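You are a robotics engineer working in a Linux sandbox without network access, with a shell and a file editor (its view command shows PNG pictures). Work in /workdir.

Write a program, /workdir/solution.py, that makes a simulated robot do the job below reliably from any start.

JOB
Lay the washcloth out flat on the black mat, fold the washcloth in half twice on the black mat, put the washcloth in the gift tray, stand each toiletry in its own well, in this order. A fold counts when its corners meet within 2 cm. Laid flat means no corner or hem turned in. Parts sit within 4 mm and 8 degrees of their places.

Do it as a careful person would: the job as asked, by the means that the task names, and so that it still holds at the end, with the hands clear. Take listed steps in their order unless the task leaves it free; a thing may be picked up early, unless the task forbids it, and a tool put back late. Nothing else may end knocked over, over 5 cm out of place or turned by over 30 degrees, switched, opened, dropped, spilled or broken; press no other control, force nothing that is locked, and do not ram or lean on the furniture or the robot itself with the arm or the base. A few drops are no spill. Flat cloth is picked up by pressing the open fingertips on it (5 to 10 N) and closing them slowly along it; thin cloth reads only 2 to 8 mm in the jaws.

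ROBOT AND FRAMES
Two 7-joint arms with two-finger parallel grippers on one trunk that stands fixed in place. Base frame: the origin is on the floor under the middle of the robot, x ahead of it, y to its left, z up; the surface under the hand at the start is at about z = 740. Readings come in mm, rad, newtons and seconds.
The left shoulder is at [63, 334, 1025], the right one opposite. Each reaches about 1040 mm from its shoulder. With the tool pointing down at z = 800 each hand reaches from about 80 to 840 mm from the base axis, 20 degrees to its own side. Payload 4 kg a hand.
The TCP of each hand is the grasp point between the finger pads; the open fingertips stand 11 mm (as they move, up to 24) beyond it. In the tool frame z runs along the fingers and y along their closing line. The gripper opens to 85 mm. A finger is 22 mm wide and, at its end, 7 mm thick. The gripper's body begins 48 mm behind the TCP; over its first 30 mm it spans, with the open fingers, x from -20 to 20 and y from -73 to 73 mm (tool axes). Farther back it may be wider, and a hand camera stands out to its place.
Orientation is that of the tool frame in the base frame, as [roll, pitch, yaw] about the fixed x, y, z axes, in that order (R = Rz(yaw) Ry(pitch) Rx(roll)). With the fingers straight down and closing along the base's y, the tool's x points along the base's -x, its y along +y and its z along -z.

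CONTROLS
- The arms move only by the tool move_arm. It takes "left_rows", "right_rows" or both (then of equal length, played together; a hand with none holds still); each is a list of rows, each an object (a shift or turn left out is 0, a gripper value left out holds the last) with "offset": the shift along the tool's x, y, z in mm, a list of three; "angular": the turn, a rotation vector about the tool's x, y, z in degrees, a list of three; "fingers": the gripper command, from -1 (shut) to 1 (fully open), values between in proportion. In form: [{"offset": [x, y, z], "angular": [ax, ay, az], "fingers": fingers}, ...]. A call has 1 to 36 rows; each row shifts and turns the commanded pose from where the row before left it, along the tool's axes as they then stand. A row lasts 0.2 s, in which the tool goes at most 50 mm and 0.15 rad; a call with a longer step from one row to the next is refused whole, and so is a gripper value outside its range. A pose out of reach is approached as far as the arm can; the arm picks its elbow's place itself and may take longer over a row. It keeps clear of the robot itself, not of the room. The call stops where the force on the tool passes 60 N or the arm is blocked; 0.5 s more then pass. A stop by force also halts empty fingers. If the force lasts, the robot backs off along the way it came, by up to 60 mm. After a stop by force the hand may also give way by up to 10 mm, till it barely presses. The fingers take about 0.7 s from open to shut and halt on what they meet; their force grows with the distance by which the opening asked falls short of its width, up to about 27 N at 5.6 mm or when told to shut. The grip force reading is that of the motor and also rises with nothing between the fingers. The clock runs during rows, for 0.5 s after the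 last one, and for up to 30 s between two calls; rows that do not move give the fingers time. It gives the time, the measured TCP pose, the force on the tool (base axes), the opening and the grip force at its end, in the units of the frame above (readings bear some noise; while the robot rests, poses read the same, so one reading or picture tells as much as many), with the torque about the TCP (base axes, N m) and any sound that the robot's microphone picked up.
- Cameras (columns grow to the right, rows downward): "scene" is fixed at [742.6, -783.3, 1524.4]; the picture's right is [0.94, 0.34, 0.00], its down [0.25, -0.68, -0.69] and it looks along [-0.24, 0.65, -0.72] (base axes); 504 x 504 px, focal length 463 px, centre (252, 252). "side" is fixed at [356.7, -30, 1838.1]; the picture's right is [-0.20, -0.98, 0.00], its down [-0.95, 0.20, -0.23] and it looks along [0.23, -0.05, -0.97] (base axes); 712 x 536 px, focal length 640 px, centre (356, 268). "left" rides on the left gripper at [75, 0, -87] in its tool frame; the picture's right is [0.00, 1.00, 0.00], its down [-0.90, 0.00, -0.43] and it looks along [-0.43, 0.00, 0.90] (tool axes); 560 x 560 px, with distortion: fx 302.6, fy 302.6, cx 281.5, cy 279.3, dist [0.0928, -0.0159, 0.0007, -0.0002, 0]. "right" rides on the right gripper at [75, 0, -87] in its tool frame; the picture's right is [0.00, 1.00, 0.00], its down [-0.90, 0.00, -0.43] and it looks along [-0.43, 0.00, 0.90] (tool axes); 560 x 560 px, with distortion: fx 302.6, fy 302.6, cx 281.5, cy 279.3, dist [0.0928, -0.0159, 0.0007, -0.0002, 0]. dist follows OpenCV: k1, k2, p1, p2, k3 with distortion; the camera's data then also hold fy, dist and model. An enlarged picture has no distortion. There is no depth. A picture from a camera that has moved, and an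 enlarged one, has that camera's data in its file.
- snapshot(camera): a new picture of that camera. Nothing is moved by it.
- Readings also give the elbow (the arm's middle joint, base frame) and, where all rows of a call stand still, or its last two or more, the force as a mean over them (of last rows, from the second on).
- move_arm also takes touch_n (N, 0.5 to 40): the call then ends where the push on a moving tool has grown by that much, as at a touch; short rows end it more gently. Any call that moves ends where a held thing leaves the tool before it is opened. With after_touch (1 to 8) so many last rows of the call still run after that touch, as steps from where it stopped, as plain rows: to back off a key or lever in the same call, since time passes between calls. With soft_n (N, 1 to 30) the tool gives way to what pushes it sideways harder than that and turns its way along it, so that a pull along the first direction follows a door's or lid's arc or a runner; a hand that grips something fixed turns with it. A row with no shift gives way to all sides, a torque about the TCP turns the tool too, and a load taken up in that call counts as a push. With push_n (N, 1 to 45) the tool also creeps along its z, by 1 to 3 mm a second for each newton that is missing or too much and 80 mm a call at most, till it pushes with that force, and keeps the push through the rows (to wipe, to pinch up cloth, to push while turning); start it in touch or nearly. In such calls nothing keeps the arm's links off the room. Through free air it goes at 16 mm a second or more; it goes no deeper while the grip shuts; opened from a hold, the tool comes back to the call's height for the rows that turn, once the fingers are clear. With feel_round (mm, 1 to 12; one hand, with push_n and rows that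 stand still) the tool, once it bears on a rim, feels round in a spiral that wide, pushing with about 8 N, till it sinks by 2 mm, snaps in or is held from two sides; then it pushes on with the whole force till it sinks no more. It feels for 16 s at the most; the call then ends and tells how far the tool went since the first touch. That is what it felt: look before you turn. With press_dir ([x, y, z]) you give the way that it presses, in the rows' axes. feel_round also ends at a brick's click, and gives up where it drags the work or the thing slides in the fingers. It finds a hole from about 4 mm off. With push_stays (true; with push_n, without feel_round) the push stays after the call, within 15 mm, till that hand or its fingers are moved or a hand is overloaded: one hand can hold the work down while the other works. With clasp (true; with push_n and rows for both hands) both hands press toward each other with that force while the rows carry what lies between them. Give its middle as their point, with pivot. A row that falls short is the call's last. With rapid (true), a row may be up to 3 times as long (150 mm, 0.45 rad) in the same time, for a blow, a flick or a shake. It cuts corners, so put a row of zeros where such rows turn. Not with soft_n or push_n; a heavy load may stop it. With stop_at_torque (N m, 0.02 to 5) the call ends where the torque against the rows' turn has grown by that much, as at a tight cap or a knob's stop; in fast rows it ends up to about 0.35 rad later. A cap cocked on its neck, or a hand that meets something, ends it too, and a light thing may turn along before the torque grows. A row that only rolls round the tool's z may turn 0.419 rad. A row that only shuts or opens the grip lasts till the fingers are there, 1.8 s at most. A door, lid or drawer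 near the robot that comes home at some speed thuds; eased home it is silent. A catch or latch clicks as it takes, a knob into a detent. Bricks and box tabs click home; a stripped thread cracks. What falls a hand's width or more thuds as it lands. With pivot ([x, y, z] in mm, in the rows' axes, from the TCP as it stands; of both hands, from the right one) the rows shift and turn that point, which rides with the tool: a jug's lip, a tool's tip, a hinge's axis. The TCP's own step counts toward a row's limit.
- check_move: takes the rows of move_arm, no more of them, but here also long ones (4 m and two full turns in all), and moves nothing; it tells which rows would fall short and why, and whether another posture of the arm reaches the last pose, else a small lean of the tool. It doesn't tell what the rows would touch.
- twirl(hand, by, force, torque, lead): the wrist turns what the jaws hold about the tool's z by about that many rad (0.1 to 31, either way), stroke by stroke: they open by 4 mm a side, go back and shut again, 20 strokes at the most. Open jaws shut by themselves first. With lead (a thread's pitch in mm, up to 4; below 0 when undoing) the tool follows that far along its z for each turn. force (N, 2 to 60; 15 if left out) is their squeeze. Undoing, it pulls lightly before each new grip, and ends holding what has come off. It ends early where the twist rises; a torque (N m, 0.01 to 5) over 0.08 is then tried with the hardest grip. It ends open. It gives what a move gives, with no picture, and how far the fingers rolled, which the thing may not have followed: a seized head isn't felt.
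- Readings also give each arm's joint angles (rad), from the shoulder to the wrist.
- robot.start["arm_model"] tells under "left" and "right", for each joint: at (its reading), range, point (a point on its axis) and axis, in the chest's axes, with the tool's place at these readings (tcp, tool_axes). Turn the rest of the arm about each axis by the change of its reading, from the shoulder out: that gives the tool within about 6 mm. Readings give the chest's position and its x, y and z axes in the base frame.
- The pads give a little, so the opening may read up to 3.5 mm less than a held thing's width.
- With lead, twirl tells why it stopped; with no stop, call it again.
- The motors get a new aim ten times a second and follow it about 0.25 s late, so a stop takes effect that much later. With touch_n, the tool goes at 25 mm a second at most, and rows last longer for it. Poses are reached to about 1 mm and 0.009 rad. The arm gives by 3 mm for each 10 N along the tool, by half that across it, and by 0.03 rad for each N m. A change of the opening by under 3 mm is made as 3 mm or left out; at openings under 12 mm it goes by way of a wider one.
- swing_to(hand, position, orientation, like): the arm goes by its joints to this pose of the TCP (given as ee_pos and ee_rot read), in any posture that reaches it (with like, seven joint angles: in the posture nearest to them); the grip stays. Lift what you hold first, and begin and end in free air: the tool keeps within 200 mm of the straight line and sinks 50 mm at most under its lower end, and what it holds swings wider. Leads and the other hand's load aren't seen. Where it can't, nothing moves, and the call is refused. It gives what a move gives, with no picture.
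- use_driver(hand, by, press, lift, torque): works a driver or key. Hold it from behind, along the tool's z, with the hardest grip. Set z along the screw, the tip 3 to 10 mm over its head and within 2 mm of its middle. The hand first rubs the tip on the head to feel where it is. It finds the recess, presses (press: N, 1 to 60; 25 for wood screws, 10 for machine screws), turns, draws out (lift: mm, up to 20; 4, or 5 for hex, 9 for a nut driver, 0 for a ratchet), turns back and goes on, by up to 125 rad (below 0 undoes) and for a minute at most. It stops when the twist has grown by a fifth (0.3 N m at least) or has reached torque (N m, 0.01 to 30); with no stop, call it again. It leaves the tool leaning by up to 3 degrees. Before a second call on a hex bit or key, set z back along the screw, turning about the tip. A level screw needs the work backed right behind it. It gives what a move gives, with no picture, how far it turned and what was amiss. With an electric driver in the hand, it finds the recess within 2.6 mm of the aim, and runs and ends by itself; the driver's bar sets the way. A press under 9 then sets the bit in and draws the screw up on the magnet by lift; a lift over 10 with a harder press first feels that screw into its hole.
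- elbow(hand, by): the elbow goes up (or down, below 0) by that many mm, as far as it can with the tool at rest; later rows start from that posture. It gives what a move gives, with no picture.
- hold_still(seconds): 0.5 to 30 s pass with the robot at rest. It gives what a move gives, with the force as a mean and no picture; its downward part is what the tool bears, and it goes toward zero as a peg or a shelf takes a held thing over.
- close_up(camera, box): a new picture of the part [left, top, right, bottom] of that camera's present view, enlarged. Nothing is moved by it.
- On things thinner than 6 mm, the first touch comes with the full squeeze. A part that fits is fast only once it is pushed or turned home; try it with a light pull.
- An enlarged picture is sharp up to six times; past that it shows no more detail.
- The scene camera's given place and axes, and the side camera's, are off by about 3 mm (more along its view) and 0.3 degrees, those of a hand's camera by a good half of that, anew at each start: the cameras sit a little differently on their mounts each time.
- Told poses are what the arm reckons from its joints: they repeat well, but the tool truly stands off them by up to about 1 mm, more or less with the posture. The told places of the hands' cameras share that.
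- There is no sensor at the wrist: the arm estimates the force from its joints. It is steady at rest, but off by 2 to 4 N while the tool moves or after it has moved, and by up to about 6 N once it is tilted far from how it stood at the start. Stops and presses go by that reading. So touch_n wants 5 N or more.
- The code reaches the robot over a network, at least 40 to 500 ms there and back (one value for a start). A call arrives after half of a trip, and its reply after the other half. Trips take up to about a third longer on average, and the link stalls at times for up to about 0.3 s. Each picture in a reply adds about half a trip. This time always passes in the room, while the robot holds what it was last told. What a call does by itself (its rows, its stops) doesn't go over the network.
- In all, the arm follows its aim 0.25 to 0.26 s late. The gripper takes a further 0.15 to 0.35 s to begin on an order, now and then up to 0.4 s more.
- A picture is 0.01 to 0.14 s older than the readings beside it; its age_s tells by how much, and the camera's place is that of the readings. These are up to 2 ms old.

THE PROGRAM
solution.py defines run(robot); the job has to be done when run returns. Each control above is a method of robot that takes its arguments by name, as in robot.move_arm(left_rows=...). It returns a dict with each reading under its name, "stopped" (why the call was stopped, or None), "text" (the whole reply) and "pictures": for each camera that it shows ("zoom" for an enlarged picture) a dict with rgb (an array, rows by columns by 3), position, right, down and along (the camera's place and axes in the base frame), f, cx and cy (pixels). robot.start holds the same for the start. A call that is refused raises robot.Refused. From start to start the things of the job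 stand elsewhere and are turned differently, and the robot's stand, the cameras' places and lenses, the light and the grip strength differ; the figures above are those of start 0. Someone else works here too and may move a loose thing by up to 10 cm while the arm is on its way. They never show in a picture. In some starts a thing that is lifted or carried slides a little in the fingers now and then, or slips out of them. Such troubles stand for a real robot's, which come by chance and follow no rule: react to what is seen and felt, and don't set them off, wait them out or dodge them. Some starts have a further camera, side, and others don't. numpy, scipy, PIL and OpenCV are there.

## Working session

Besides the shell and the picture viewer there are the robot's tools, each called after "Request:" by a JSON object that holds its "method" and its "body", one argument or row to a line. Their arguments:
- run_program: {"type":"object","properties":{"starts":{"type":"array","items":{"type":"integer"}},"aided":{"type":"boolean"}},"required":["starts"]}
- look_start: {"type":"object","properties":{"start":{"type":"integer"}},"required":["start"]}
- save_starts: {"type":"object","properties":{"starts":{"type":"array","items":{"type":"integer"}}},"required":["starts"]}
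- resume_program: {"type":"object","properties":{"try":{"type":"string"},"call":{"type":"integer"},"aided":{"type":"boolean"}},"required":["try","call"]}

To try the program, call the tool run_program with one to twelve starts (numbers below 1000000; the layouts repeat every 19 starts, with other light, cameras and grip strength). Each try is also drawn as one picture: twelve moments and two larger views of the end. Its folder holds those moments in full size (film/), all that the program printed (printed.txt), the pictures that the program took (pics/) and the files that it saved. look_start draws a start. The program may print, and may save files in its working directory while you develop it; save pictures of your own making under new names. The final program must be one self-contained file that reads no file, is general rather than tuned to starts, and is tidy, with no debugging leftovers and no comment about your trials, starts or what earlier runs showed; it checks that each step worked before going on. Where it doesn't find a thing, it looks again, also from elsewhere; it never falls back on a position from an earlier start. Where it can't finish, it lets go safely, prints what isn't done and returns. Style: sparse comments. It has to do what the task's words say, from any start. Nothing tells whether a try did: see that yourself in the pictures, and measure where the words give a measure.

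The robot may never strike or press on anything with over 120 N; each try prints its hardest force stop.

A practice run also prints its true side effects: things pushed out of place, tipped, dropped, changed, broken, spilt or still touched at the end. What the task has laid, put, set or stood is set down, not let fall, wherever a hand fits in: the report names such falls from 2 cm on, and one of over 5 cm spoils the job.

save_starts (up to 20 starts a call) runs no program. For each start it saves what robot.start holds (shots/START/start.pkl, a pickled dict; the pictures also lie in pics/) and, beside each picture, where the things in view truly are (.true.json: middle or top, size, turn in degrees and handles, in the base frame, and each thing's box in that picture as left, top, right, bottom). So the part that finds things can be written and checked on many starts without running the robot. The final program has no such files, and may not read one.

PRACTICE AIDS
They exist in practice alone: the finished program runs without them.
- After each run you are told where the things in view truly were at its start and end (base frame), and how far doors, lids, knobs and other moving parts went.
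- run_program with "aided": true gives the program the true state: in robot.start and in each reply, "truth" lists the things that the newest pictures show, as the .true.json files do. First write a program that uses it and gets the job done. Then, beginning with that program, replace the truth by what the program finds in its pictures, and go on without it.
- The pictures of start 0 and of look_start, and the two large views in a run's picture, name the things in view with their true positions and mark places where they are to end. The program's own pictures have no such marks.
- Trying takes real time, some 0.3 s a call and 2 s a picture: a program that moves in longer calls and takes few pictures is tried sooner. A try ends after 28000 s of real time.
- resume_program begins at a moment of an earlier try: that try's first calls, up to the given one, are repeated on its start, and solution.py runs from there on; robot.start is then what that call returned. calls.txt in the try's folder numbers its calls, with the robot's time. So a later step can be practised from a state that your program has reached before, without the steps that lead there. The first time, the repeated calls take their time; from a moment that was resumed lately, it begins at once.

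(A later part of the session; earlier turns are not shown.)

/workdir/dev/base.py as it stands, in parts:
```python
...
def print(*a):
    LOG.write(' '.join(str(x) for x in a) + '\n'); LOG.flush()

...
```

Request:
{"method": "run_program", "body": {
  "starts": [30,31,32,33,34,35,36,37,38,39,40,41]
}}

```text
start 30: the program ran to its end; ended at 343 s after 221 calls; force stops 0; side effects: none; picture: runs/029_start30/film.png
truly, at the start (base frame, mm): washcloth middle [546.0, 161.0, 765.0], its own corners [[563.0, 232.0, 748.0], [495.0, 165.0, 745.0], [532.0, 24.0, 745.0], [614.0, 220.0, 746.0]], 31% lying open; black mat top [551.0, 180.0, 742.0], turned -90.0 degrees; gift tray top [486.0, -140.0, 746.0], turned -90.0 degrees; toner bottle middle [668.0, -350.0, 785.0], turned -41.0 degrees; cream jar middle [537.0, -410.0, 760.0], turned 15.0 degrees; soap carton middle [795.0, -312.0, 765.0], turned -154.0 degrees; serum bottle middle [507.0, -302.0, 778.0], turned -76.0 degrees; balm stick middle [579.0, -328.0, 771.0], turned -25.0 degrees; purple colour pan middle [496.0, -470.0, 744.0], turned -103.0 degrees; pink colour pan middle [416.0, -470.0, 744.0], turned -96.0 degrees; gold grid middle [646.0, -455.0, 744.0], turned -87.0 degrees; cream colour pan middle [536.0, -535.0, 744.0], turned -81.0 degrees; blue colour pan middle [476.0, -535.0, 744.0], turned -103.0 degrees; brown colour pan middle [416.0, -535.0, 744.0], turned -93.0 degrees; gift tray middle [526.0, -140.0, 758.0], turned -90.0 degrees; palette lid middle [681.0, -670.0, 839.0], turned to 112.0 degrees (shut 0.0, open 112.0)
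truly, at the end (base frame, mm): washcloth middle [484.0, -143.0, 760.0], its own corners [[406.0, -97.0, 754.0], [408.0, -80.0, 762.0], [407.0, -96.0, 765.0], [413.0, -93.0, 749.0]], 26% lying open; black mat top [551.0, 180.0, 742.0], turned -90.0 degrees; gift tray top [486.0, -140.0, 746.0], turned -90.0 degrees; toner bottle middle [619.0, -61.0, 803.0], turned -41.0 degrees; cream jar middle [618.0, -109.0, 778.0], turned 16.0 degrees; soap carton middle [619.0, -154.0, 783.0], turned -90.0 degrees; serum bottle middle [619.0, -192.0, 796.0], turned -91.0 degrees; balm stick middle [618.0, -226.0, 789.0], turned -25.0 degrees; gift tray middle [526.0, -140.0, 758.0], turned -90.0 degrees; leaflet middle [861.0, -3.0, 873.0], turned -98.0 degrees; gold grid middle [646.0, -455.0, 744.0], turned -87.0 degrees
truly, parts that move: palette lid turns from 0 (shut) to 112 (open) degrees: 112 at the start, 112 to 112 on the way, 112 at the end

start 31: the program ran to its end; ended at 486 s after 264 calls; force stops 0; side effects: none; picture: runs/029_start31/film.png
truly, at the start (base frame, mm): washcloth middle [496.0, 230.0, 766.0], its own corners [[491.0, 296.0, 749.0], [452.0, 204.0, 745.0], [568.0, 100.0, 745.0], [510.0, 296.0, 745.0]], 30% lying open; black mat top [501.0, 230.0, 742.0], turned -90.0 degrees; gift tray top [436.0, -90.0, 746.0], turned -90.0 degrees; toner bottle middle [654.0, -234.0, 785.0], turned -76.0 degrees; cream jar middle [341.0, -345.0, 760.0], turned 162.0 degrees; soap carton middle [365.0, -278.0, 765.0], turned 175.0 degrees; serum bottle middle [483.0, -346.0, 778.0], turned -171.0 degrees; balm stick middle [703.0, -278.0, 771.0], turned -173.0 degrees; gift tray middle [476.0, -90.0, 758.0], turned -90.0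 degrees; gold grid middle [596.0, -405.0, 744.0], turned -87.0 degrees; purple colour pan middle [446.0, -420.0, 744.0], turned -103.0 degrees; pink colour pan middle [366.0, -420.0, 744.0], turned -96.0 degrees; cream colour pan middle [486.0, -485.0, 744.0], turned -81.0 degrees; blue colour pan middle [426.0, -485.0, 744.0], turned -103.0 degrees; brown colour pan middle [366.0, -485.0, 744.0], turned -93.0 degrees; palette lid middle [631.0, -620.0, 839.0], turned to 112.0 degrees (shut 0.0, open 112.0)
truly, at the end (base frame, mm): washcloth middle [429.0, -90.0, 759.0], its own corners [[352.0, -34.0, 756.0], [360.0, -33.0, 750.0], [352.0, -45.0, 770.0], [355.0, -29.0, 763.0]], 26% lying open; black mat top [501.0, 230.0, 742.0], turned -90.0 degrees; gift tray top [431.0, -89.0, 746.0], turned -90.0 degrees; toner bottle middle [564.0, -9.0, 803.0], turned -77.0 degrees; cream jar middle [563.0, -59.0, 778.0], turned 162.0 degrees; soap carton middle [563.0, -102.0, 783.0], turned 90.0 degrees; serum bottle middle [564.0, -141.0, 796.0], turned -172.0 degrees; balm stick middle [563.0, -174.0, 789.0], turned -128.0 degrees; gift tray middle [471.0, -89.0, 758.0], turned -90.0 degrees; leaflet middle [810.0, 90.0, 873.0], turned -103.0 degrees; gold grid middle [596.0, -405.0, 744.0], turned -87.0 degrees
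truly, parts that move: palette lid turns from 0 (shut) to 112 (open) degrees: 112 at the start, 112 to 112 on the way, 112 at the end

start 32: the program ran to its end; ended at 991 s after 488 calls; force stops 0; side effects: none; picture: runs/029_start32/film.png
truly, at the start (base frame, mm): washcloth middle [527.0, 84.0, 765.0], its own corners [[548.0, 150.0, 749.0], [473.0, 90.0, 745.0], [506.0, -52.0, 745.0], [588.0, 137.0, 745.0]], 30% lying open; gift tray top [486.0, -240.0, 746.0], turned -90.0 degrees; toner bottle middle [720.0, -391.0, 785.0], turned 165.0 degrees; cream jar middle [406.0, -381.0, 760.0], turned 0.0 degrees; soap carton middle [536.0, -396.0, 765.0], turned 154.0 degrees; serum bottle middle [395.0, -460.0, 778.0], turned 139.0 degrees; balm stick middle [667.0, -398.0, 771.0], turned -68.0 degrees; purple colour pan middle [496.0, -570.0, 744.0], turned -103.0 degrees; gold grid middle [646.0, -555.0, 744.0], turned -87.0 degrees; pink colour pan middle [416.0, -570.0, 744.0], turned -96.0 degrees; cream colour pan middle [536.0, -635.0, 744.0], turned -81.0 degrees; gift tray middle [526.0, -240.0, 758.0], turned -90.0 degrees; blue colour pan middle [476.0, -635.0, 744.0], turned -103.0 degrees; brown colour pan middle [416.0, -635.0, 744.0], turned -93.0 degrees; palette lid middle [681.0, -770.0, 839.0], turned to 112.0 degrees (shut 0.0, open 112.0); palette case middle [573.0, -770.0, 754.0], turned -90.0 degrees
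truly, at the end (base frame, mm): washcloth middle [488.0, -240.0, 759.0], its own corners [[423.0, -171.0, 765.0], [416.0, -187.0, 773.0], [417.0, -179.0, 753.0], [419.0, -179.0, 761.0]], 26% lying open; black mat top [551.0, 80.0, 742.0], turned -90.0 degrees; gift tray top [486.0, -240.0, 746.0], turned -90.0 degrees; toner bottle middle [618.0, -160.0, 803.0], turned -134.0 degrees; cream jar middle [618.0, -209.0, 778.0], turned 0.0 degrees; soap carton middle [618.0, -254.0, 783.0], turned 90.0 degrees; serum bottle middle [618.0, -291.0, 796.0], turned 140.0 degrees; balm stick middle [618.0, -325.0, 789.0], turned -67.0 degrees; gift tray middle [526.0, -240.0, 758.0], turned -90.0 degrees; leaflet middle [884.0, -21.0, 873.0], turned -92.0 degrees; gold grid middle [646.0, -555.0, 744.0], turned -87.0 degrees
truly, parts that move: palette lid turns from 0 (shut) to 112 (open) degrees: 112 at the start, 112 to 112 on the way, 112 at the end

start 33: the program ran to its end; ended at 420 s after 277 calls; force stops 0; side effects: none; picture: runs/029_start33/film.png
truly, at the start (base frame, mm): washcloth middle [628.0, 76.0, 766.0], its own corners [[604.0, 143.0, 747.0], [590.0, 44.0, 745.0], [702.0, -38.0, 745.0], [647.0, 160.0, 745.0]], 29% lying open; black mat top [651.0, 30.0, 742.0], turned -90.0 degrees; gift tray top [586.0, -290.0, 746.0], turned -90.0 degrees; toner bottle middle [814.0, -437.0, 785.0], turned 176.0 degrees; cream jar middle [531.0, -436.0, 760.0], turned 12.0 degrees; soap carton middle [607.0, -533.0, 765.0], turned 80.0 degrees; serum bottle middle [682.0, -447.0, 778.0], turned -49.0 degrees; balm stick middle [530.0, -523.0, 771.0], turned 48.0 degrees; gift tray middle [626.0, -290.0, 758.0], turned -90.0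 degrees; pink colour pan middle [516.0, -620.0, 744.0], turned -96.0 degrees; purple colour pan middle [596.0, -620.0, 744.0], turned -103.0 degrees; brown colour pan middle [516.0, -685.0, 744.0], turned -93.0 degrees; blue colour pan middle [576.0, -685.0, 744.0], turned -103.0 degrees
truly, at the end (base frame, mm): washcloth middle [582.0, -287.0, 759.0], its own corners [[506.0, -230.0, 754.0], [508.0, -225.0, 762.0], [507.0, -240.0, 766.0], [513.0, -230.0, 749.0]], 26% lying open; black mat top [651.0, 30.0, 742.0], turned -90.0 degrees; gift tray top [585.0, -289.0, 746.0], turned -90.0 degrees; toner bottle middle [717.0, -209.0, 803.0], turned -123.0 degrees; cream jar middle [717.0, -258.0, 778.0], turned 12.0 degrees; soap carton middle [716.0, -304.0, 783.0], turned 90.0 degrees; serum bottle middle [716.0, -341.0, 796.0], turned -48.0 degrees; balm stick middle [716.0, -375.0, 789.0], turned -48.0 degrees; gift tray middle [625.0, -289.0, 758.0], turned -90.0 degrees; leaflet middle [971.0, -202.0, 873.0], turned -88.0 degrees; gold grid middle [746.0, -605.0, 744.0], turned -87.0 degrees
truly, parts that move: palette lid turns from 0 (shut) to 112 (open) degrees: 112 at the start, 112 to 112 on the way, 112 at the end

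start 34: the program ran to its end; ended at 350 s after 206 calls; force stops 0; side effects: none; picture: runs/029_start34/film.png
truly, at the start (base frame, mm): washcloth middle [514.0, 306.0, 764.0], its own corners [[512.0, 382.0, 748.0], [460.0, 298.0, 745.0], [538.0, 168.0, 745.0], [569.0, 381.0, 747.0]], 32% lying open; black mat top [501.0, 280.0, 742.0], turned -90.0 degrees; gift tray top [436.0, -40.0, 746.0], turned -90.0 degrees; toner bottle middle [561.0, -238.0, 785.0], turned -69.0 degrees; cream jar middle [398.0, -201.0, 760.0], turned -83.0 degrees; soap carton middle [474.0, -202.0, 765.0], turned 62.0 degrees; serum bottle middle [790.0, -124.0, 778.0], turned 140.0 degrees; balm stick middle [367.0, -278.0, 771.0], turned -120.0 degrees; purple colour pan middle [446.0, -370.0, 744.0], turned -103.0 degrees; gold grid middle [596.0, -355.0, 744.0], turned -87.0 degrees; gift tray middle [476.0, -40.0, 758.0], turned -90.0 degrees; pink colour pan middle [366.0, -370.0, 744.0], turned -96.0 degrees; cream colour pan middle [486.0, -435.0, 744.0], turned -81.0 degrees; blue colour pan middle [426.0, -435.0, 744.0], turned -103.0 degrees; brown colour pan middle [366.0, -435.0, 744.0], turned -93.0 degrees; palette lid middle [631.0, -570.0, 839.0], turned to 112.0 degrees (shut 0.0, open 112.0)
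truly, at the end (base frame, mm): washcloth middle [435.0, -44.0, 759.0], its own corners [[357.0, 13.0, 752.0], [358.0, 16.0, 759.0], [361.0, 3.0, 765.0], [368.0, 15.0, 750.0]], 26% lying open; black mat top [501.0, 280.0, 742.0], turned -90.0 degrees; gift tray top [436.0, -40.0, 746.0], turned -90.0 degrees; toner bottle middle [567.0, 39.0, 803.0], turned -70.0 degrees; cream jar middle [567.0, -9.0, 778.0], turned 142.0 degrees; soap carton middle [568.0, -54.0, 783.0], turned 90.0 degrees; serum bottle middle [568.0, -91.0, 796.0], turned -115.0 degrees; balm stick middle [567.0, -125.0, 789.0], turned -120.0 degrees; gift tray middle [476.0, -40.0, 758.0], turned -90.0 degrees; leaflet middle [839.0, 139.0, 873.0], turned -89.0 degrees; gold grid middle [596.0, -355.0, 744.0], turned -87.0 degrees
truly, parts that move: palette lid turns from 0 (shut) to 112 (open) degrees: 112 at the start, 112 to 112 on the way, 112 at the end

start 35: the program ran to its end; ended at 453 s after 258 calls; force stops 0; side effects: none; picture: runs/029_start35/film.png
truly, at the start (base frame, mm): washcloth middle [538.0, 110.0, 765.0], its own corners [[527.0, 176.0, 747.0], [492.0, 83.0, 745.0], [613.0, -20.0, 745.0], [547.0, 189.0, 745.0]], 32% lying open; black mat top [551.0, 130.0, 742.0], turned -90.0 degrees; gift tray top [486.0, -190.0, 746.0], turned -90.0 degrees; toner bottle middle [771.0, -260.0, 785.0], turned -130.0 degrees; cream jar middle [494.0, -402.0, 760.0], turned 81.0 degrees; soap carton middle [386.0, -419.0, 765.0], turned 99.0 degrees; serum bottle middle [394.0, -329.0, 778.0], turned -29.0 degrees; balm stick middle [495.0, -324.0, 771.0], turned -157.0 degrees; purple colour pan middle [496.0, -520.0, 744.0], turned -103.0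 degrees; gift tray middle [526.0, -190.0, 758.0], turned -90.0 degrees; pink colour pan middle [416.0, -520.0, 744.0], turned -96.0 degrees; gold grid middle [646.0, -505.0, 744.0], turned -87.0 degrees; cream colour pan middle [536.0, -585.0, 744.0], turned -81.0 degrees; blue colour pan middle [476.0, -585.0, 744.0], turned -103.0 degrees; brown colour pan middle [416.0, -585.0, 744.0], turned -93.0 degrees; leaflet middle [858.0, 12.0, 873.0], turned -100.0 degrees
truly, at the end (base frame, mm): washcloth middle [488.0, -194.0, 759.0], its own corners [[420.0, -134.0, 755.0], [421.0, -134.0, 749.0], [418.0, -140.0, 768.0], [415.0, -128.0, 760.0]], 26% lying open; black mat top [551.0, 130.0, 742.0], turned -90.0 degrees; gift tray top [486.0, -190.0, 746.0], turned -90.0 degrees; toner bottle middle [618.0, -111.0, 803.0], turned -85.0 degrees; cream jar middle [618.0, -160.0, 778.0], turned 81.0 degrees; soap carton middle [617.0, -205.0, 783.0], turned 90.0 degrees; serum bottle middle [618.0, -242.0, 796.0], turned -29.0 degrees; balm stick middle [618.0, -276.0, 789.0], turned -156.0 degrees; gift tray middle [526.0, -190.0, 758.0], turned -90.0 degrees; leaflet middle [858.0, 12.0, 873.0], turned -100.0 degrees; gold grid middle [646.0, -505.0, 744.0], turned -87.0 degrees
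truly, parts that move: palette lid turns from 0 (shut) to 112 (open) degrees: 112 at the start, 112 to 112 on the way, 112 at the end

start 36: the program ran to its end; ended at 439 s after 231 calls; force stops 0; side effects: none; picture: runs/029_start36/film.png
truly, at the start (base frame, mm): washcloth middle [471.0, 199.0, 765.0], its own corners [[484.0, 272.0, 747.0], [421.0, 198.0, 745.0], [475.0, 59.0, 745.0], [526.0, 265.0, 745.0]], 30% lying open; black mat top [451.0, 180.0, 742.0], turned -90.0 degrees; gift tray top [386.0, -140.0, 746.0], turned -90.0 degrees; toner bottle middle [611.0, -224.0, 785.0], turned 88.0 degrees; cream jar middle [655.0, -354.0, 760.0], turned -11.0 degrees; soap carton middle [311.0, -393.0, 765.0], turned 78.0 degrees; serum bottle middle [584.0, -332.0, 778.0], turned -8.0 degrees; balm stick middle [323.0, -301.0, 771.0], turned -100.0 degrees; gift tray middle [426.0, -140.0, 758.0], turned -90.0 degrees; purple colour pan middle [396.0, -470.0, 744.0], turned -103.0 degrees; leaflet middle [750.0, 51.0, 873.0], turned -95.0 degrees; gold grid middle [546.0, -455.0, 744.0], turned -87.0 degrees; pink colour pan middle [316.0, -470.0, 744.0], turned -96.0 degrees; cream colour pan middle [436.0, -535.0, 744.0], turned -81.0 degrees; blue colour pan middle [376.0, -535.0, 744.0], turned -103.0 degrees; brown colour pan middle [316.0, -535.0, 744.0], turned -93.0 degrees
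truly, at the end (base frame, mm): washcloth middle [386.0, -140.0, 759.0], its own corners [[309.0, -83.0, 754.0], [313.0, -81.0, 761.0], [309.0, -93.0, 765.0], [318.0, -84.0, 749.0]], 26% lying open; black mat top [451.0, 180.0, 742.0], turned -90.0 degrees; gift tray top [387.0, -140.0, 746.0], turned -90.0 degrees; toner bottle middle [518.0, -59.0, 803.0], turned 133.0 degrees; cream jar middle [518.0, -109.0, 778.0], turned 49.0 degrees; soap carton middle [518.0, -154.0, 783.0], turned 90.0 degrees; serum bottle middle [519.0, -192.0, 796.0], turned -8.0 degrees; balm stick middle [519.0, -225.0, 789.0], turned 171.0 degrees; gift tray middle [427.0, -140.0, 758.0], turned -90.0 degrees; leaflet middle [750.0, 51.0, 873.0], turned -95.0 degrees; gold grid middle [546.0, -455.0, 744.0], turned -87.0 degrees
truly, parts that move: palette lid turns from 0 (shut) to 112 (open) degrees: 112 at the start, 112 to 112 on the way, 112 at the end

start 37: the program ran to its end; ended at 404 s after 255 calls; force stops 1, the hardest at 60 N; side effects: none; picture: runs/029_start37/film.png
truly, at the start (base frame, mm): washcloth middle [534.0, 263.0, 765.0], its own corners [[516.0, 331.0, 749.0], [484.0, 235.0, 745.0], [597.0, 136.0, 745.0], [567.0, 349.0, 747.0]], 32% lying open; black mat top [551.0, 230.0, 742.0], turned -90.0 degrees; gift tray top [486.0, -90.0, 746.0], turned -90.0 degrees; toner bottle middle [785.0, -234.0, 785.0], turned -65.0 degrees; cream jar middle [815.0, -311.0, 760.0], turned -129.0 degrees; soap carton middle [636.0, -281.0, 765.0], turned 126.0 degrees; serum bottle middle [537.0, -355.0, 778.0], turned 2.0 degrees; balm stick middle [394.0, -300.0, 771.0], turned -176.0 degrees; gift tray middle [526.0, -90.0,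 758.0], turned -90.0 degrees; purple colour pan middle [496.0, -420.0, 744.0], turned -103.0 degrees; pink colour pan middle [416.0, -420.0, 744.0], turned -96.0 degrees; gold grid middle [646.0, -405.0, 744.0], turned -87.0 degrees; blue colour pan middle [476.0, -485.0, 744.0], turned -103.0 degrees; cream colour pan middle [536.0, -485.0, 744.0], turned -81.0 degrees; brown colour pan middle [416.0, -485.0, 744.0], turned -93.0 degrees
truly, at the end (base frame, mm): washcloth middle [485.0, -92.0, 759.0], its own corners [[412.0, -32.0, 753.0], [409.0, -27.0, 762.0], [414.0, -41.0, 766.0], [421.0, -36.0, 749.0]], 26% lying open; black mat top [551.0, 230.0, 742.0], turned -90.0 degrees; gift tray top [486.0, -90.0, 746.0], turned -90.0 degrees; toner bottle middle [617.0, -9.0, 803.0], turned -20.0 degrees; cream jar middle [618.0, -59.0, 778.0], turned -68.0 degrees; soap carton middle [618.0, -104.0, 783.0], turned 90.0 degrees; serum bottle middle [618.0, -141.0, 796.0], turned 2.0 degrees; balm stick middle [617.0, -175.0, 789.0], turned -176.0 degrees; gift tray middle [526.0, -90.0, 758.0], turned -90.0 degrees; leaflet middle [886.0, 172.0, 873.0], turned -82.0 degrees; gold grid middle [646.0, -405.0, 744.0], turned -87.0 degrees
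truly, parts that move: palette lid turns from 0 (shut) to 112 (open) degrees: 112 at the start, 112 to 112 on the way, 112 at the end

start 38: the program ran to its end; ended at 673 s after 379 calls; force stops 0; side effects: none; picture: runs/029_start38/film.png
truly, at the start (base frame, mm): washcloth middle [533.0, 50.0, 768.0], its own corners [[538.0, 115.0, 749.0], [492.0, 31.0, 745.0], [572.0, -81.0, 745.0], [579.0, 119.0, 745.0]], 29% lying open; gift tray top [486.0, -240.0, 746.0], turned -90.0 degrees; toner bottle middle [476.0, -466.0, 785.0], turned 88.0 degrees; cream jar middle [679.0, -408.0, 760.0], turned 4.0 degrees; soap carton middle [773.0, -455.0, 765.0], turned -64.0 degrees; serum bottle middle [480.0, -380.0, 778.0], turned -102.0 degrees; balm stick middle [389.0, -376.0, 771.0], turned -16.0 degrees; pink colour pan middle [416.0, -570.0, 744.0], turned -96.0 degrees; purple colour pan middle [496.0, -570.0, 744.0], turned -103.0 degrees; gift tray middle [526.0, -240.0, 758.0], turned -90.0 degrees; blue colour pan middle [476.0, -635.0, 744.0], turned -103.0 degrees; brown colour pan middle [416.0, -635.0, 744.0], turned -93.0 degrees; cream colour pan middle [536.0, -635.0, 744.0], turned -81.0 degrees; gold grid middle [646.0, -555.0, 744.0], turned -87.0 degrees
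truly, at the end (base frame, mm): washcloth middle [486.0, -236.0, 759.0], its own corners [[423.0, -169.0, 749.0], [424.0, -177.0, 767.0], [421.0, -166.0, 761.0], [421.0, -165.0, 754.0]], 26% lying open; black mat top [551.0, 80.0, 742.0], turned -90.0 degrees; gift tray top [487.0, -232.0, 746.0], turned -92.0 degrees; toner bottle middle [622.0, -156.0, 803.0], turned 86.0 degrees; cream jar middle [621.0, -204.0, 778.0], turned 40.0 degrees; soap carton middle [620.0, -250.0, 783.0], turned -92.0 degrees; serum bottle middle [618.0, -287.0, 796.0], turned -104.0 degrees; balm stick middle [617.0, -321.0, 789.0], turned -12.0 degrees; gift tray middle [527.0, -233.0, 758.0], turned -92.0 degrees; leaflet middle [898.0, -168.0, 873.0], turned -88.0 degrees; gold grid middle [646.0, -555.0, 744.0], turned -87.0 degrees
truly, parts that move: palette lid turns from 0 (shut) to 112 (open) degrees: 112 at the start, 112 to 112 on the way, 112 at the end

start 39: the program ran to its end; ended at 357 s after 203 calls; force stops 0; side effects: none; picture: runs/029_start39/film.png
truly, at the start (base frame, mm): washcloth middle [576.0, 190.0, 766.0], its own corners [[586.0, 262.0, 747.0], [526.0, 189.0, 745.0], [583.0, 50.0, 745.0], [648.0, 262.0, 746.0]], 31% lying open; black mat top [601.0, 180.0, 742.0], turned -90.0 degrees; gift tray top [536.0, -140.0, 746.0], turned -90.0 degrees; toner bottle middle [617.0, -302.0, 785.0], turned 92.0 degrees; cream jar middle [513.0, -308.0, 760.0], turned -114.0 degrees; soap carton middle [725.0, -293.0, 765.0], turned 96.0 degrees; serum bottle middle [579.0, -400.0, 778.0], turned -59.0 degrees; balm stick middle [407.0, -239.0, 771.0], turned -130.0 degrees; gift tray middle [576.0, -140.0, 758.0], turned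 -90.0 degrees; pink colour pan middle [466.0, -470.0, 744.0], turned -96.0 degrees; purple colour pan middle [546.0, -470.0, 744.0], turned -103.0 degrees; brown colour pan middle [466.0, -535.0, 744.0], turned -93.0 degrees; blue colour pan middle [526.0, -535.0, 744.0], turned -103.0 degrees; gold grid middle [696.0, -455.0, 744.0], turned -87.0 degrees
truly, at the end (base frame, mm): washcloth middle [539.0, -145.0, 759.0], its own corners [[468.0, -82.0, 754.0], [468.0, -80.0, 760.0], [464.0, -95.0, 765.0], [476.0, -84.0, 749.0]], 26% lying open; black mat top [601.0, 180.0, 742.0], turned -90.0 degrees; gift tray top [536.0, -140.0, 746.0], turned -90.0 degrees; toner bottle middle [669.0, -61.0, 803.0], turned 92.0 degrees; cream jar middle [669.0, -110.0, 778.0], turned -114.0 degrees; soap carton middle [669.0, -155.0, 783.0], turned 90.0 degrees; serum bottle middle [669.0, -192.0, 796.0], turned -60.0 degrees; balm stick middle [669.0, -226.0, 789.0], turned 140.0 degrees; gift tray middle [576.0, -140.0, 758.0], turned -90.0 degrees; leaflet middle [947.0, 67.0, 873.0], turned -87.0 degrees; gold grid middle [696.0, -455.0, 744.0], turned -87.0 degrees
truly, parts that move: palette lid turns from 0 (shut) to 112 (open) degrees: 112 at the start, 112 to 112 on the way, 112 at the end

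start 40: the program ran to its end; ended at 499 s after 272 calls; force stops 0; side effects: none; picture: runs/029_start40/film.png
truly, at the start (base frame, mm): washcloth middle [500.0, 269.0, 763.0], its own corners [[520.0, 338.0, 749.0], [444.0, 276.0, 745.0], [480.0, 129.0, 745.0], [575.0, 331.0, 746.0]], 33% lying open; black mat top [451.0, 230.0, 742.0], turned -90.0 degrees; gift tray top [386.0, -90.0, 746.0], turned -90.0 degrees; toner bottle middle [297.0, -328.0, 785.0], turned -130.0 degrees; cream jar middle [354.0, -260.0, 760.0], turned 64.0 degrees; soap carton middle [692.0, -146.0, 765.0], turned -69.0 degrees; serum bottle middle [442.0, -349.0, 778.0], turned 68.0 degrees; balm stick middle [410.0, -301.0, 771.0], turned 113.0 degrees; gold grid middle [546.0, -405.0, 744.0], turned -87.0 degrees; gift tray middle [426.0, -90.0, 758.0], turned -90.0 degrees; purple colour pan middle [396.0, -420.0, 744.0], turned -103.0 degrees; leaflet middle [802.0, 196.0, 873.0], turned -93.0 degrees; pink colour pan middle [316.0, -420.0, 744.0], turned -96.0 degrees; cream colour pan middle [436.0, -485.0, 744.0], turned -81.0 degrees; blue colour pan middle [376.0, -485.0, 744.0], turned -103.0 degrees; brown colour pan middle [316.0, -485.0, 744.0], turned -93.0 degrees
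truly, at the end (base frame, mm): washcloth middle [383.0, -105.0, 759.0], its own corners [[316.0, -43.0, 749.0], [314.0, -56.0, 767.0], [310.0, -42.0, 759.0], [308.0, -45.0, 754.0]], 26% lying open; black mat top [451.0, 230.0, 742.0], turned -90.0 degrees; gift tray top [382.0, -101.0, 746.0], turned -87.0 degrees; toner bottle middle [509.0, -14.0, 803.0], turned 142.0 degrees; cream jar middle [512.0, -63.0, 778.0], turned 52.0 degrees; soap carton middle [514.0, -108.0, 783.0], turned 93.0 degrees; serum bottle middle [516.0, -145.0, 796.0], turned 71.0 degrees; balm stick middle [517.0, -179.0, 789.0], turned 116.0 degrees; gift tray middle [422.0, -99.0, 758.0], turned -87.0 degrees; leaflet middle [802.0, 196.0, 873.0], turned -93.0 degrees; gold grid middle [546.0, -405.0, 744.0], turned -87.0 degrees
truly, parts that move: palette lid turns from 0 (shut) to 112 (open) degrees: 112 at the start, 112 to 112 on the way, 112 at the end

start 41: the program ran to its end; ended at 400 s after 250 calls; force stops 0; side effects: none; picture: runs/029_start41/film.png
truly, at the start (base frame, mm): washcloth middle [501.0, 239.0, 765.0], its own corners [[497.0, 315.0, 748.0], [459.0, 228.0, 746.0], [568.0, 123.0, 745.0], [553.0, 322.0, 746.0]], 28% lying open; black mat top [451.0, 230.0, 742.0], turned -90.0 degrees; gift tray top [386.0, -90.0, 746.0], turned -90.0 degrees; toner bottle middle [650.0, -179.0, 785.0], turned -135.0 degrees; cream jar middle [343.0, -292.0, 760.0], turned -41.0 degrees; soap carton middle [671.0, -268.0, 765.0], turned -175.0 degrees; serum bottle middle [533.0, -269.0, 778.0], turned -79.0 degrees; balm stick middle [411.0, -309.0, 771.0], turned 94.0 degrees; purple colour pan middle [396.0, -420.0, 744.0], turned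 -103.0 degrees; gold grid middle [546.0, -405.0, 744.0], turned -87.0 degrees; pink colour pan middle [316.0, -420.0, 744.0], turned -96.0 degrees; gift tray middle [426.0, -90.0, 758.0], turned -90.0 degrees; cream colour pan middle [436.0, -485.0, 744.0], turned -81.0 degrees; blue colour pan middle [376.0, -485.0, 744.0], turned -103.0 degrees; brown colour pan middle [316.0, -485.0, 744.0], turned -93.0 degrees; palette lid middle [581.0, -620.0, 839.0], turned to 112.0 degrees (shut 0.0, open 112.0)
truly, at the end (base frame, mm): washcloth middle [384.0, -92.0, 759.0], its own corners [[307.0, -36.0, 757.0], [313.0, -34.0, 751.0], [309.0, -44.0, 771.0], [314.0, -28.0, 766.0]], 26% lying open; black mat top [451.0, 230.0, 742.0], turned -90.0 degrees; gift tray top [385.0, -90.0, 746.0], turned -90.0 degrees; toner bottle middle [516.0, -10.0, 803.0], turned -61.0 degrees; cream jar middle [516.0, -59.0, 778.0], turned -131.0 degrees; soap carton middle [516.0, -104.0, 783.0], turned 91.0 degrees; serum bottle middle [516.0, -141.0, 796.0], turned -79.0 degrees; balm stick middle [516.0, -174.0, 789.0], turned 97.0 degrees; gift tray middle [425.0, -90.0, 758.0], turned -90.0 degrees; leaflet middle [775.0, 94.0, 873.0], turned -98.0 degrees; gold grid middle [546.0, -405.0, 744.0], turned -87.0 degrees
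truly, parts that move: palette lid turns from 0 (shut) to 112 (open) degrees: 112 at the start, 112 to 112 on the way, 112 at the end
```

```bash
cd /workdir; cp solution.py dev/final_029.py; cat runs/029_start*/printed.txt | head; grep -n -i -E "stop|force|thud|left the" runs/029_start37/calls.txt | cut -c1-200 | head -20; head -5 runs/029_start37/calls.txt | cut -c1-300; ls runs/029_start37/pics | wc -l; ls runs/029_start37/pics | head -8; cat dev/tile.py
```

```text
1 2.8 s move_arm
2 3.0 s snapshot
3 8.1 s move_arm
4 8.3 s snapshot
5 11.4 s move_arm
156
000_left.json
000_left.png
000_right.json
000_right.png
000_scene.json
000_scene.png
000_side.json
000_side.png
import sys,cv2,numpy as np,glob,os
# tile.py out cols size files...
out,cols,sz=sys.argv[1],int(sys.argv[2]),int(sys.argv[3])
ims=[]
for f in sys.argv[4:]:
    im=cv2.imread(f); k=sz/max(im.shape[:2]); im=cv2.resize(im,None,fx=k,fy=k,interpolation=cv2.INTER_AREA if k<1 else cv2.INTER_CUBIC)
    c=np.zeros((sz,sz,3),np.uint8); c[:im.shape[0],:im.shape[1]]=im[:sz,:sz]
    p=f.split('/'); lab=(p[1].split('_start')[-1]+':' if p[0]=='runs' else '')+os.path.basename(f)[:-4]
    cv2.putText(c,lab,(3,14),0,0.5,(0,0,0),3); cv2.putText(c,lab,(3,14),0,0.5,(0,255,255),1); ims.append(c)
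while len(ims)%cols: ims.append(np.zeros((sz,sz,3),np.uint8))
cv2.imwrite(out,np.vstack([np.hstack(ims[i:i+cols]) for i in range(0,len(ims),cols)]))
```

View /workdir/runs/029_start37/film.png

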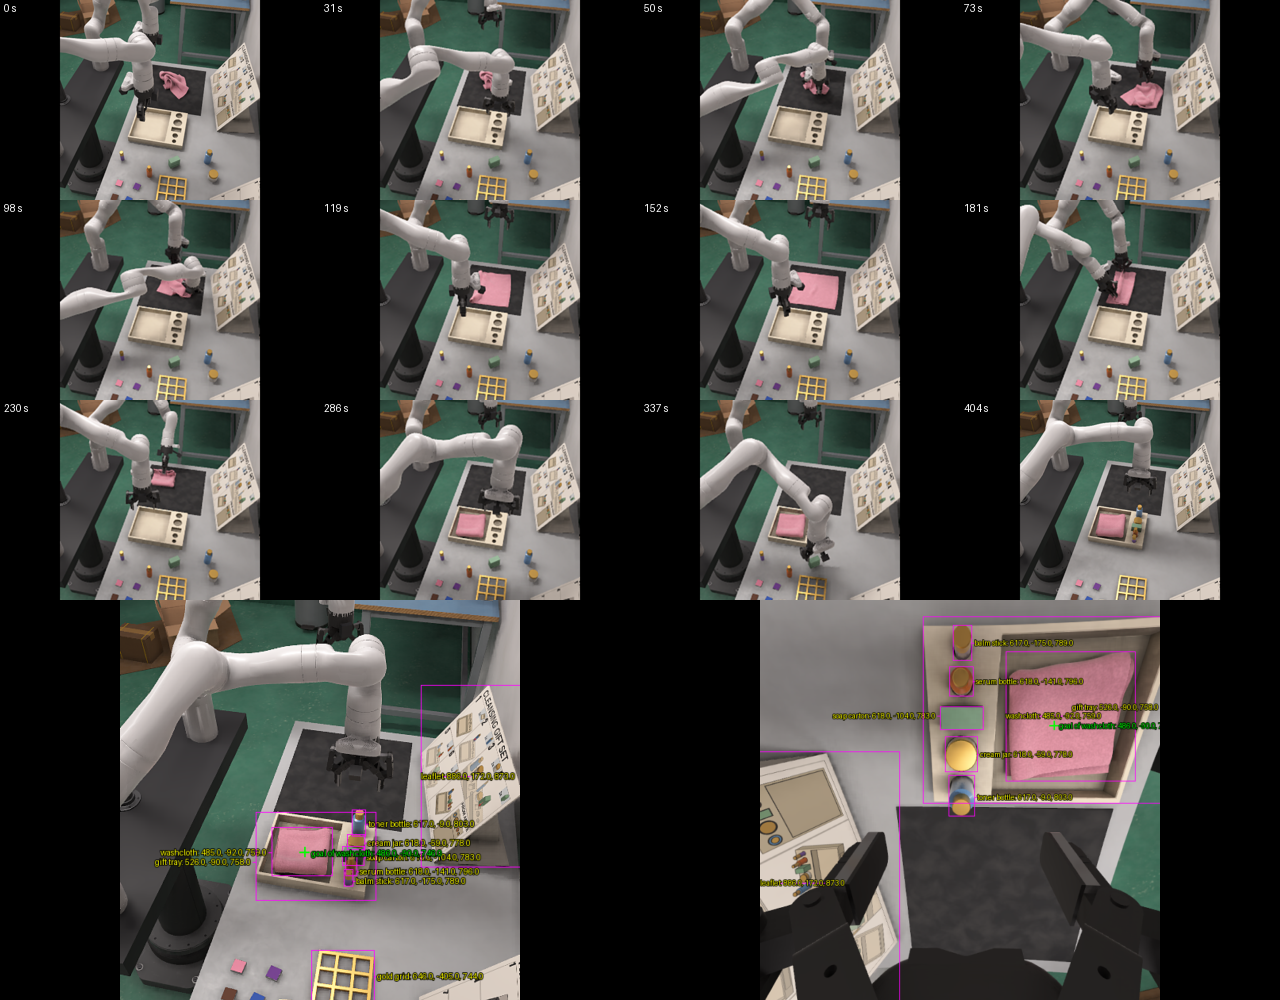

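```bash
cd /workdir; awk '{printf "%s:%s%s ", $1, $2, substr($4,1,1)}' runs/029_start37/calls.txt; echo; python3 dev/tile.py dev/v.png 9 170 $(ls runs/029_start37/pics/*.png | tail -n +5)
```

```text
1:2.8m 2:3.0s 3:8.1m 4:8.3s 5:11.4m 6:11.5s 7:14.5m 8:14.6s 9:16.7m 10:19.0m 11:19.1s 12:24.6m 13:24.7s 14:27.9m 15:28.0s 16:31.1m 17:31.2s 18:32.3m 19:35.2m 20:35.4c 21:37.4m 22:37.6c 23:41.2m 24:41.4c 25:41.6c 26:42.8m 27:45.0m 28:46.5m 29:49.7m 30:51.2m 31:56.9m 32:59.7m 33:62.0m 34:63.4m 35:64.6m 36:68.1m 37:68.2c 38:69.6m 39:69.7c 40:71.9m 41:72.0c 42:73.2m 43:75.4m 44:76.8m 45:80.1m 46:81.1m 47:83.8m 48:85.9m 49:86.1c 50:87.6m 51:87.7c 52:89.9m 53:90.1c 54:91.2m 55:93.5m 56:94.9m 57:98.2m 58:99.3m 59:105.8m 60:110.5m 61:112.6m 62:115.5m 63:116.5m 64:118.6m 65:118.7c 66:120.2m 67:120.3c 68:123.1m 69:123.3c 70:123.5c 71:124.6m 72:126.9m 73:128.3m 74:132.1m 75:133.7m 76:138.7m 77:143.4m 78:145.7m 79:148.6m 80:149.6m 81:151.7m 82:151.8c 83:154.8m 84:156.0m 85:159.5m 86:160.9m 87:163.0m 88:163.2c 89:166.6m 90:166.7c 91:167.1c 92:168.2m 93:170.5m 94:171.9m 95:175.7m 96:176.7m 97:181.2m 98:182.4m 99:185.3m 100:186.3m 101:188.4m 102:188.5c 103:190.8m 104:190.9c 105:193.3m 106:194.6m 107:197.4m 108:199.0m 109:200.1m 110:200.2c 111:201.7m 112:202.9m 113:205.8m 114:207.4m 115:209.3m 116:209.4c 117:211.5m 118:211.6c 119:214.6m 120:214.7c 121:216.0m 122:218.2m 123:219.7m 124:223.6m 125:225.4m 126:229.7m 127:231.1m 128:234.2m 129:235.0m 130:236.8m 131:236.9c 132:238.2m 133:238.4c 134:240.3m 135:242.1m 136:242.4s 137:246.3m 138:246.4c 139:248.3m 140:250.6m 141:252.0m 142:253.4m 143:256.8m 144:257.8m 145:264.1m 146:266.5m 147:266.6s 148:270.2m 149:271.4m 150:273.4m 151:274.7m 152:277.9m 153:278.0c 154:280.4m 155:280.6c 156:283.8m 157:284.0s 158:285.6m 159:285.8s 160:292.7m 161:292.8c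 162:294.0m 163:294.1c 164:297.1m 165:297.3c 166:298.6m 167:299.5m 168:300.8m 169:303.0m 170:305.3m 171:305.4s 172:306.4m 173:306.5c 174:309.1m 175:310.4m 176:311.8m 177:311.9s 178:314.4m 179:314.6c 180:316.1m 181:316.2c 182:318.2m 183:318.4c 184:320.2m 185:321.1m 186:322.3m 187:324.8m 188:327.2m 189:327.4s 190:328.5m 191:328.6c 192:331.1m 193:332.4m 194:333.8m 195:333.9s 196:335.8m 197:335.9c 198:337.3m 199:337.4c 200:339.9m 201:340.0c 202:342.2m 203:343.0m 204:344.3m 205:345.9m 206:347.6m 207:347.7s 208:348.7m 209:348.8c 210:351.1m 211:352.4m 212:354.0m 213:354.1s 214:357.0m 215:357.1c 216:358.3m 217:358.4c 218:362.1m 219:362.3c 220:363.8m 221:364.7m 222:365.9m 223:368.0m 224:369.8m 225:369.9s 226:370.9m 227:371.0c 228:373.6m 229:375.0m 230:376.5m 231:376.6s 232:378.9m 233:379.0c 234:380.4m 235:380.6c 236:383.4m 237:383.5c 238:385.0m 239:385.9m 240:387.1m 241:390.2m 242:391.8m 243:392.0s 244:392.9m 245:393.1c 246:395.5m 247:396.8m 248:398.4m 249:398.5s 250:400.6m 251:400.8s 252:402.4m 253:402.5s 254:403.9m 255:404.1s 
```

View /workdir/dev/v.png

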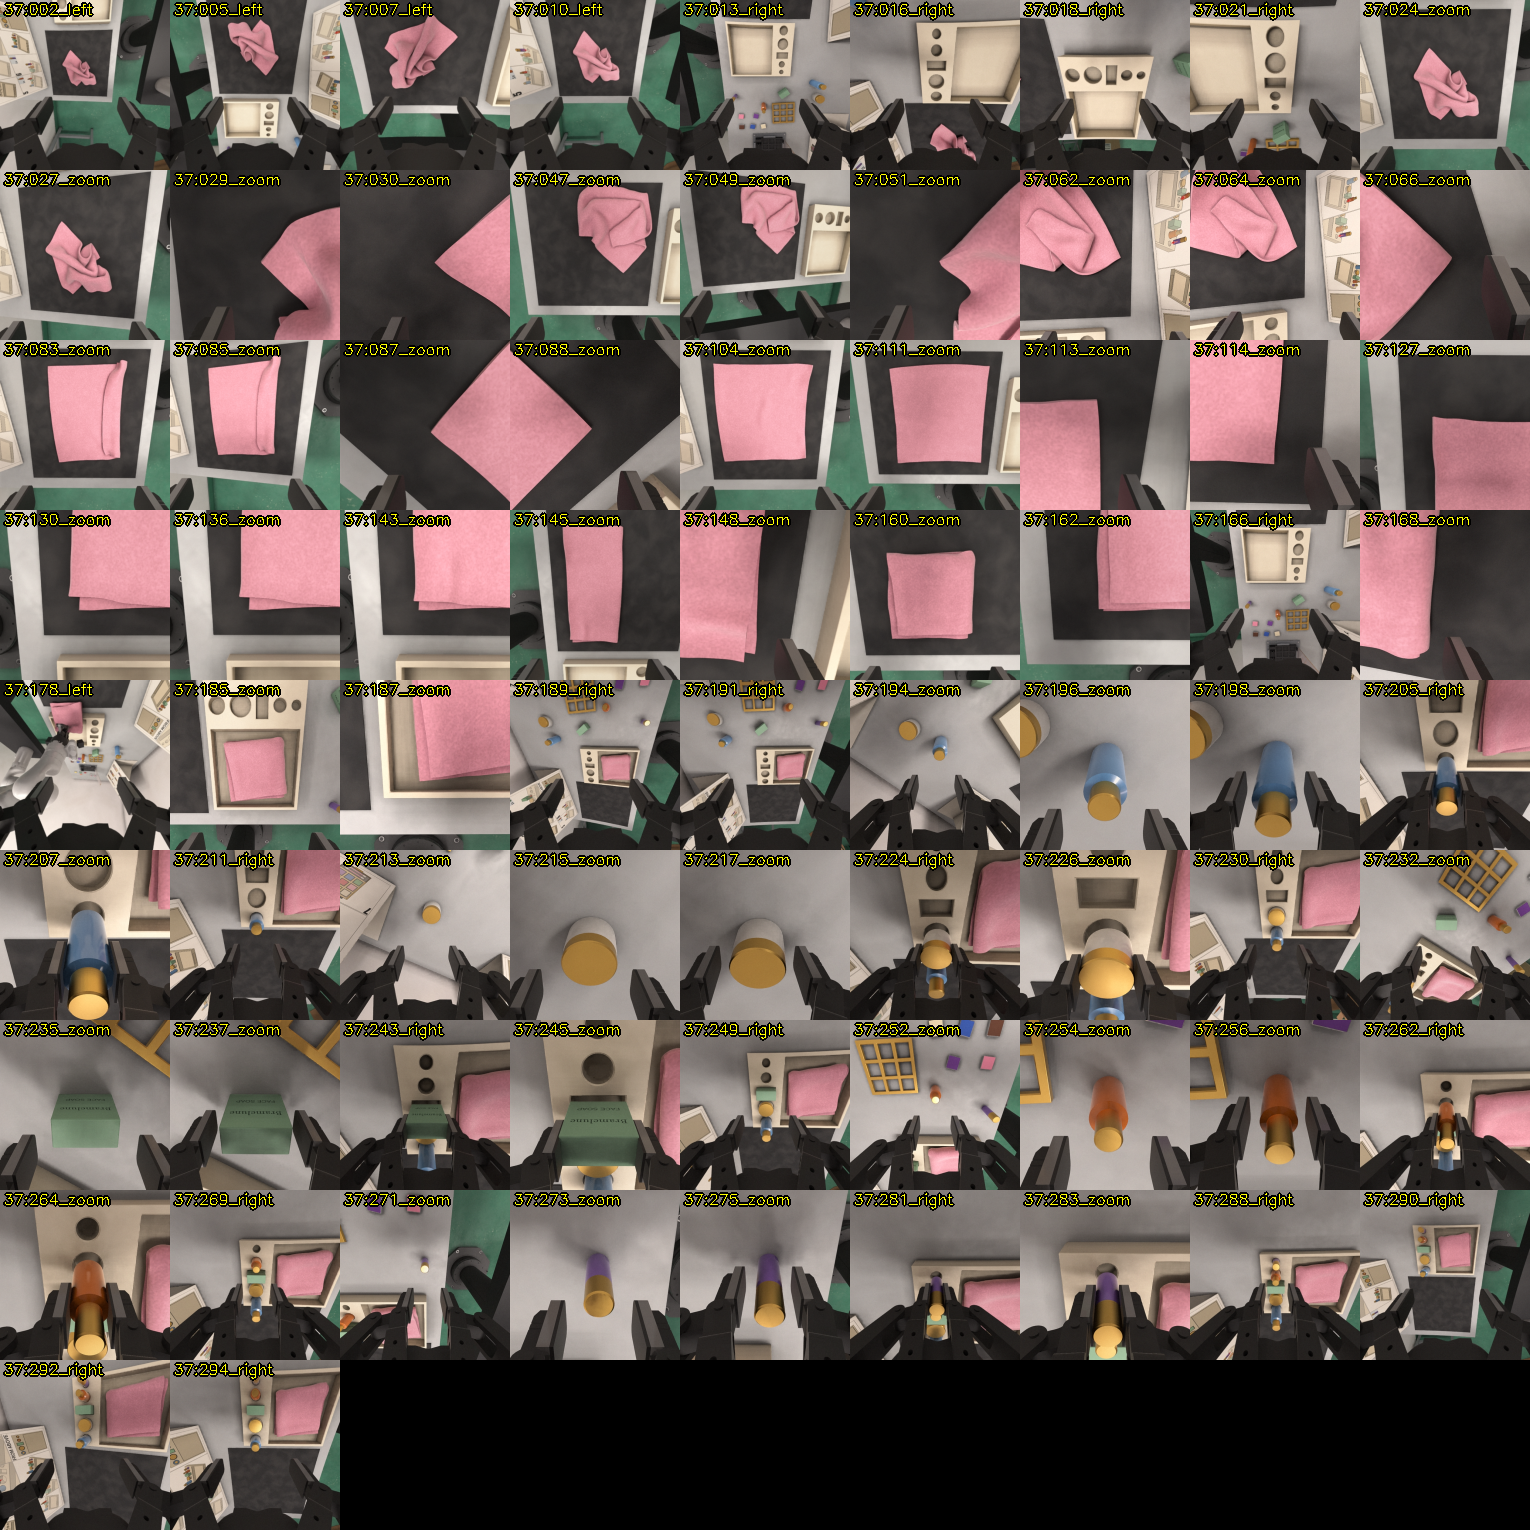

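```bash
cd /workdir; cat > solution.py <<'EOF'
def run(robot):
    print(robot.start['text'][:1500])
    for c in ('scene', 'left', 'right'):
        robot.snapshot(camera=c)
EOF
```

```text
(no output)
```

Request:
{"method": "resume_program", "body": {
  "try": "029_start37",
  "call": 32
}}

```text
start 37: the program ran to its end; ended at 60 s after 3 calls; force stops 1, the hardest at 60 N; side effects: face cloth is still touched; picture: runs/030_start37/film.png
truly, at the start (base frame, mm): washcloth middle [534.0, 263.0, 765.0], its own corners [[516.0, 331.0, 749.0], [484.0, 235.0, 745.0], [597.0, 136.0, 745.0], [567.0, 349.0, 747.0]], 32% lying open; black mat top [551.0, 230.0, 742.0], turned -90.0 degrees; gift tray top [486.0, -90.0, 746.0], turned -90.0 degrees; toner bottle middle [785.0, -234.0, 785.0], turned -65.0 degrees; cream jar middle [815.0, -311.0, 760.0], turned -129.0 degrees; soap carton middle [636.0, -281.0, 765.0], turned 126.0 degrees; serum bottle middle [537.0, -355.0, 778.0], turned 2.0 degrees; balm stick middle [394.0, -300.0, 771.0], turned -176.0 degrees; gift tray middle [526.0, -90.0, 758.0], turned -90.0 degrees; purple colour pan middle [496.0, -420.0, 744.0], turned -103.0 degrees; pink colour pan middle [416.0, -420.0, 744.0], turned -96.0 degrees; gold grid middle [646.0, -405.0, 744.0], turned -87.0 degrees; blue colour pan middle [476.0, -485.0, 744.0], turned -103.0 degrees; cream colour pan middle [536.0, -485.0, 744.0], turned -81.0 degrees; brown colour pan middle [416.0, -485.0, 744.0], turned -93.0 degrees
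truly, at the end (base frame, mm): washcloth middle [632.0, 162.0, 777.0], its own corners [[622.0, 225.0, 745.0], [662.0, 120.0, 746.0], [613.0, 111.0, 893.0], [487.0, 134.0, 746.0]], 41% lying open; black mat top [551.0, 230.0, 742.0], turned -90.0 degrees; gift tray top [486.0, -90.0, 746.0], turned -90.0 degrees; toner bottle middle [785.0, -234.0, 785.0], turned -65.0 degrees; cream jar middle [815.0, -311.0, 760.0], turned -129.0 degrees; soap carton middle [636.0, -281.0, 765.0], turned 126.0 degrees; serum bottle middle [537.0, -355.0, 778.0], turned 2.0 degrees; balm stick middle [394.0, -300.0, 771.0], turned -176.0 degrees; gift tray middle [526.0, -90.0, 758.0], turned -90.0 degrees; leaflet middle [886.0, 172.0, 873.0], turned -82.0 degrees
t: 59.7
left_ee_pos: [611.2, 321.3, 910.1]
left_ee_rot: [-3.119, 0.66, 1.791]
left_force: [-1.1, -0.1, -0.4]
left_torque: [0.13, 0.08, 0.04]
left_width: 0.3
left_gripper_force: 1.6
left_joint angles: [-0.276, 0.75, 0.101, 1.424, -0.773, 1.225, -1.059]
left_elbow: [335.2, 413.0, 1332.0]
right_ee_pos: [611.1, 94.0, 910.6]
right_ee_rot: [3.138, -0.649, 1.355]
right_force: [2.4, -0.6, 0.6]
right_torque: [-0.08, 0.26, -0.05]
right_width: 3.5
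right_gripper_force: 36.3
right_joint angles: [0.033, 0.951, -0.845, 1.323, 0.288, 0.618, 0.7]
right_elbow: [400.0, -325.9, 1273.1]
left joints allow a turn about the tool's z of: [5.411, -2.094]
right joints allow a turn about the tool's z of: [4.712, -2.793]
chest position: [0.1, 0.1, 1024.7]
chest axes: [[1.0, 0.0001, -0.0001], [-0.0001, 1.0, -0.0001], [0.0001, 0.0001, 1.0]]
stops so far: 1, the hardest at 60 N
stopped in row 11 (left hand): the force on the tool passed its limit at 60 N (the readings are from after the stop); the commanded pose is now the measured one
```

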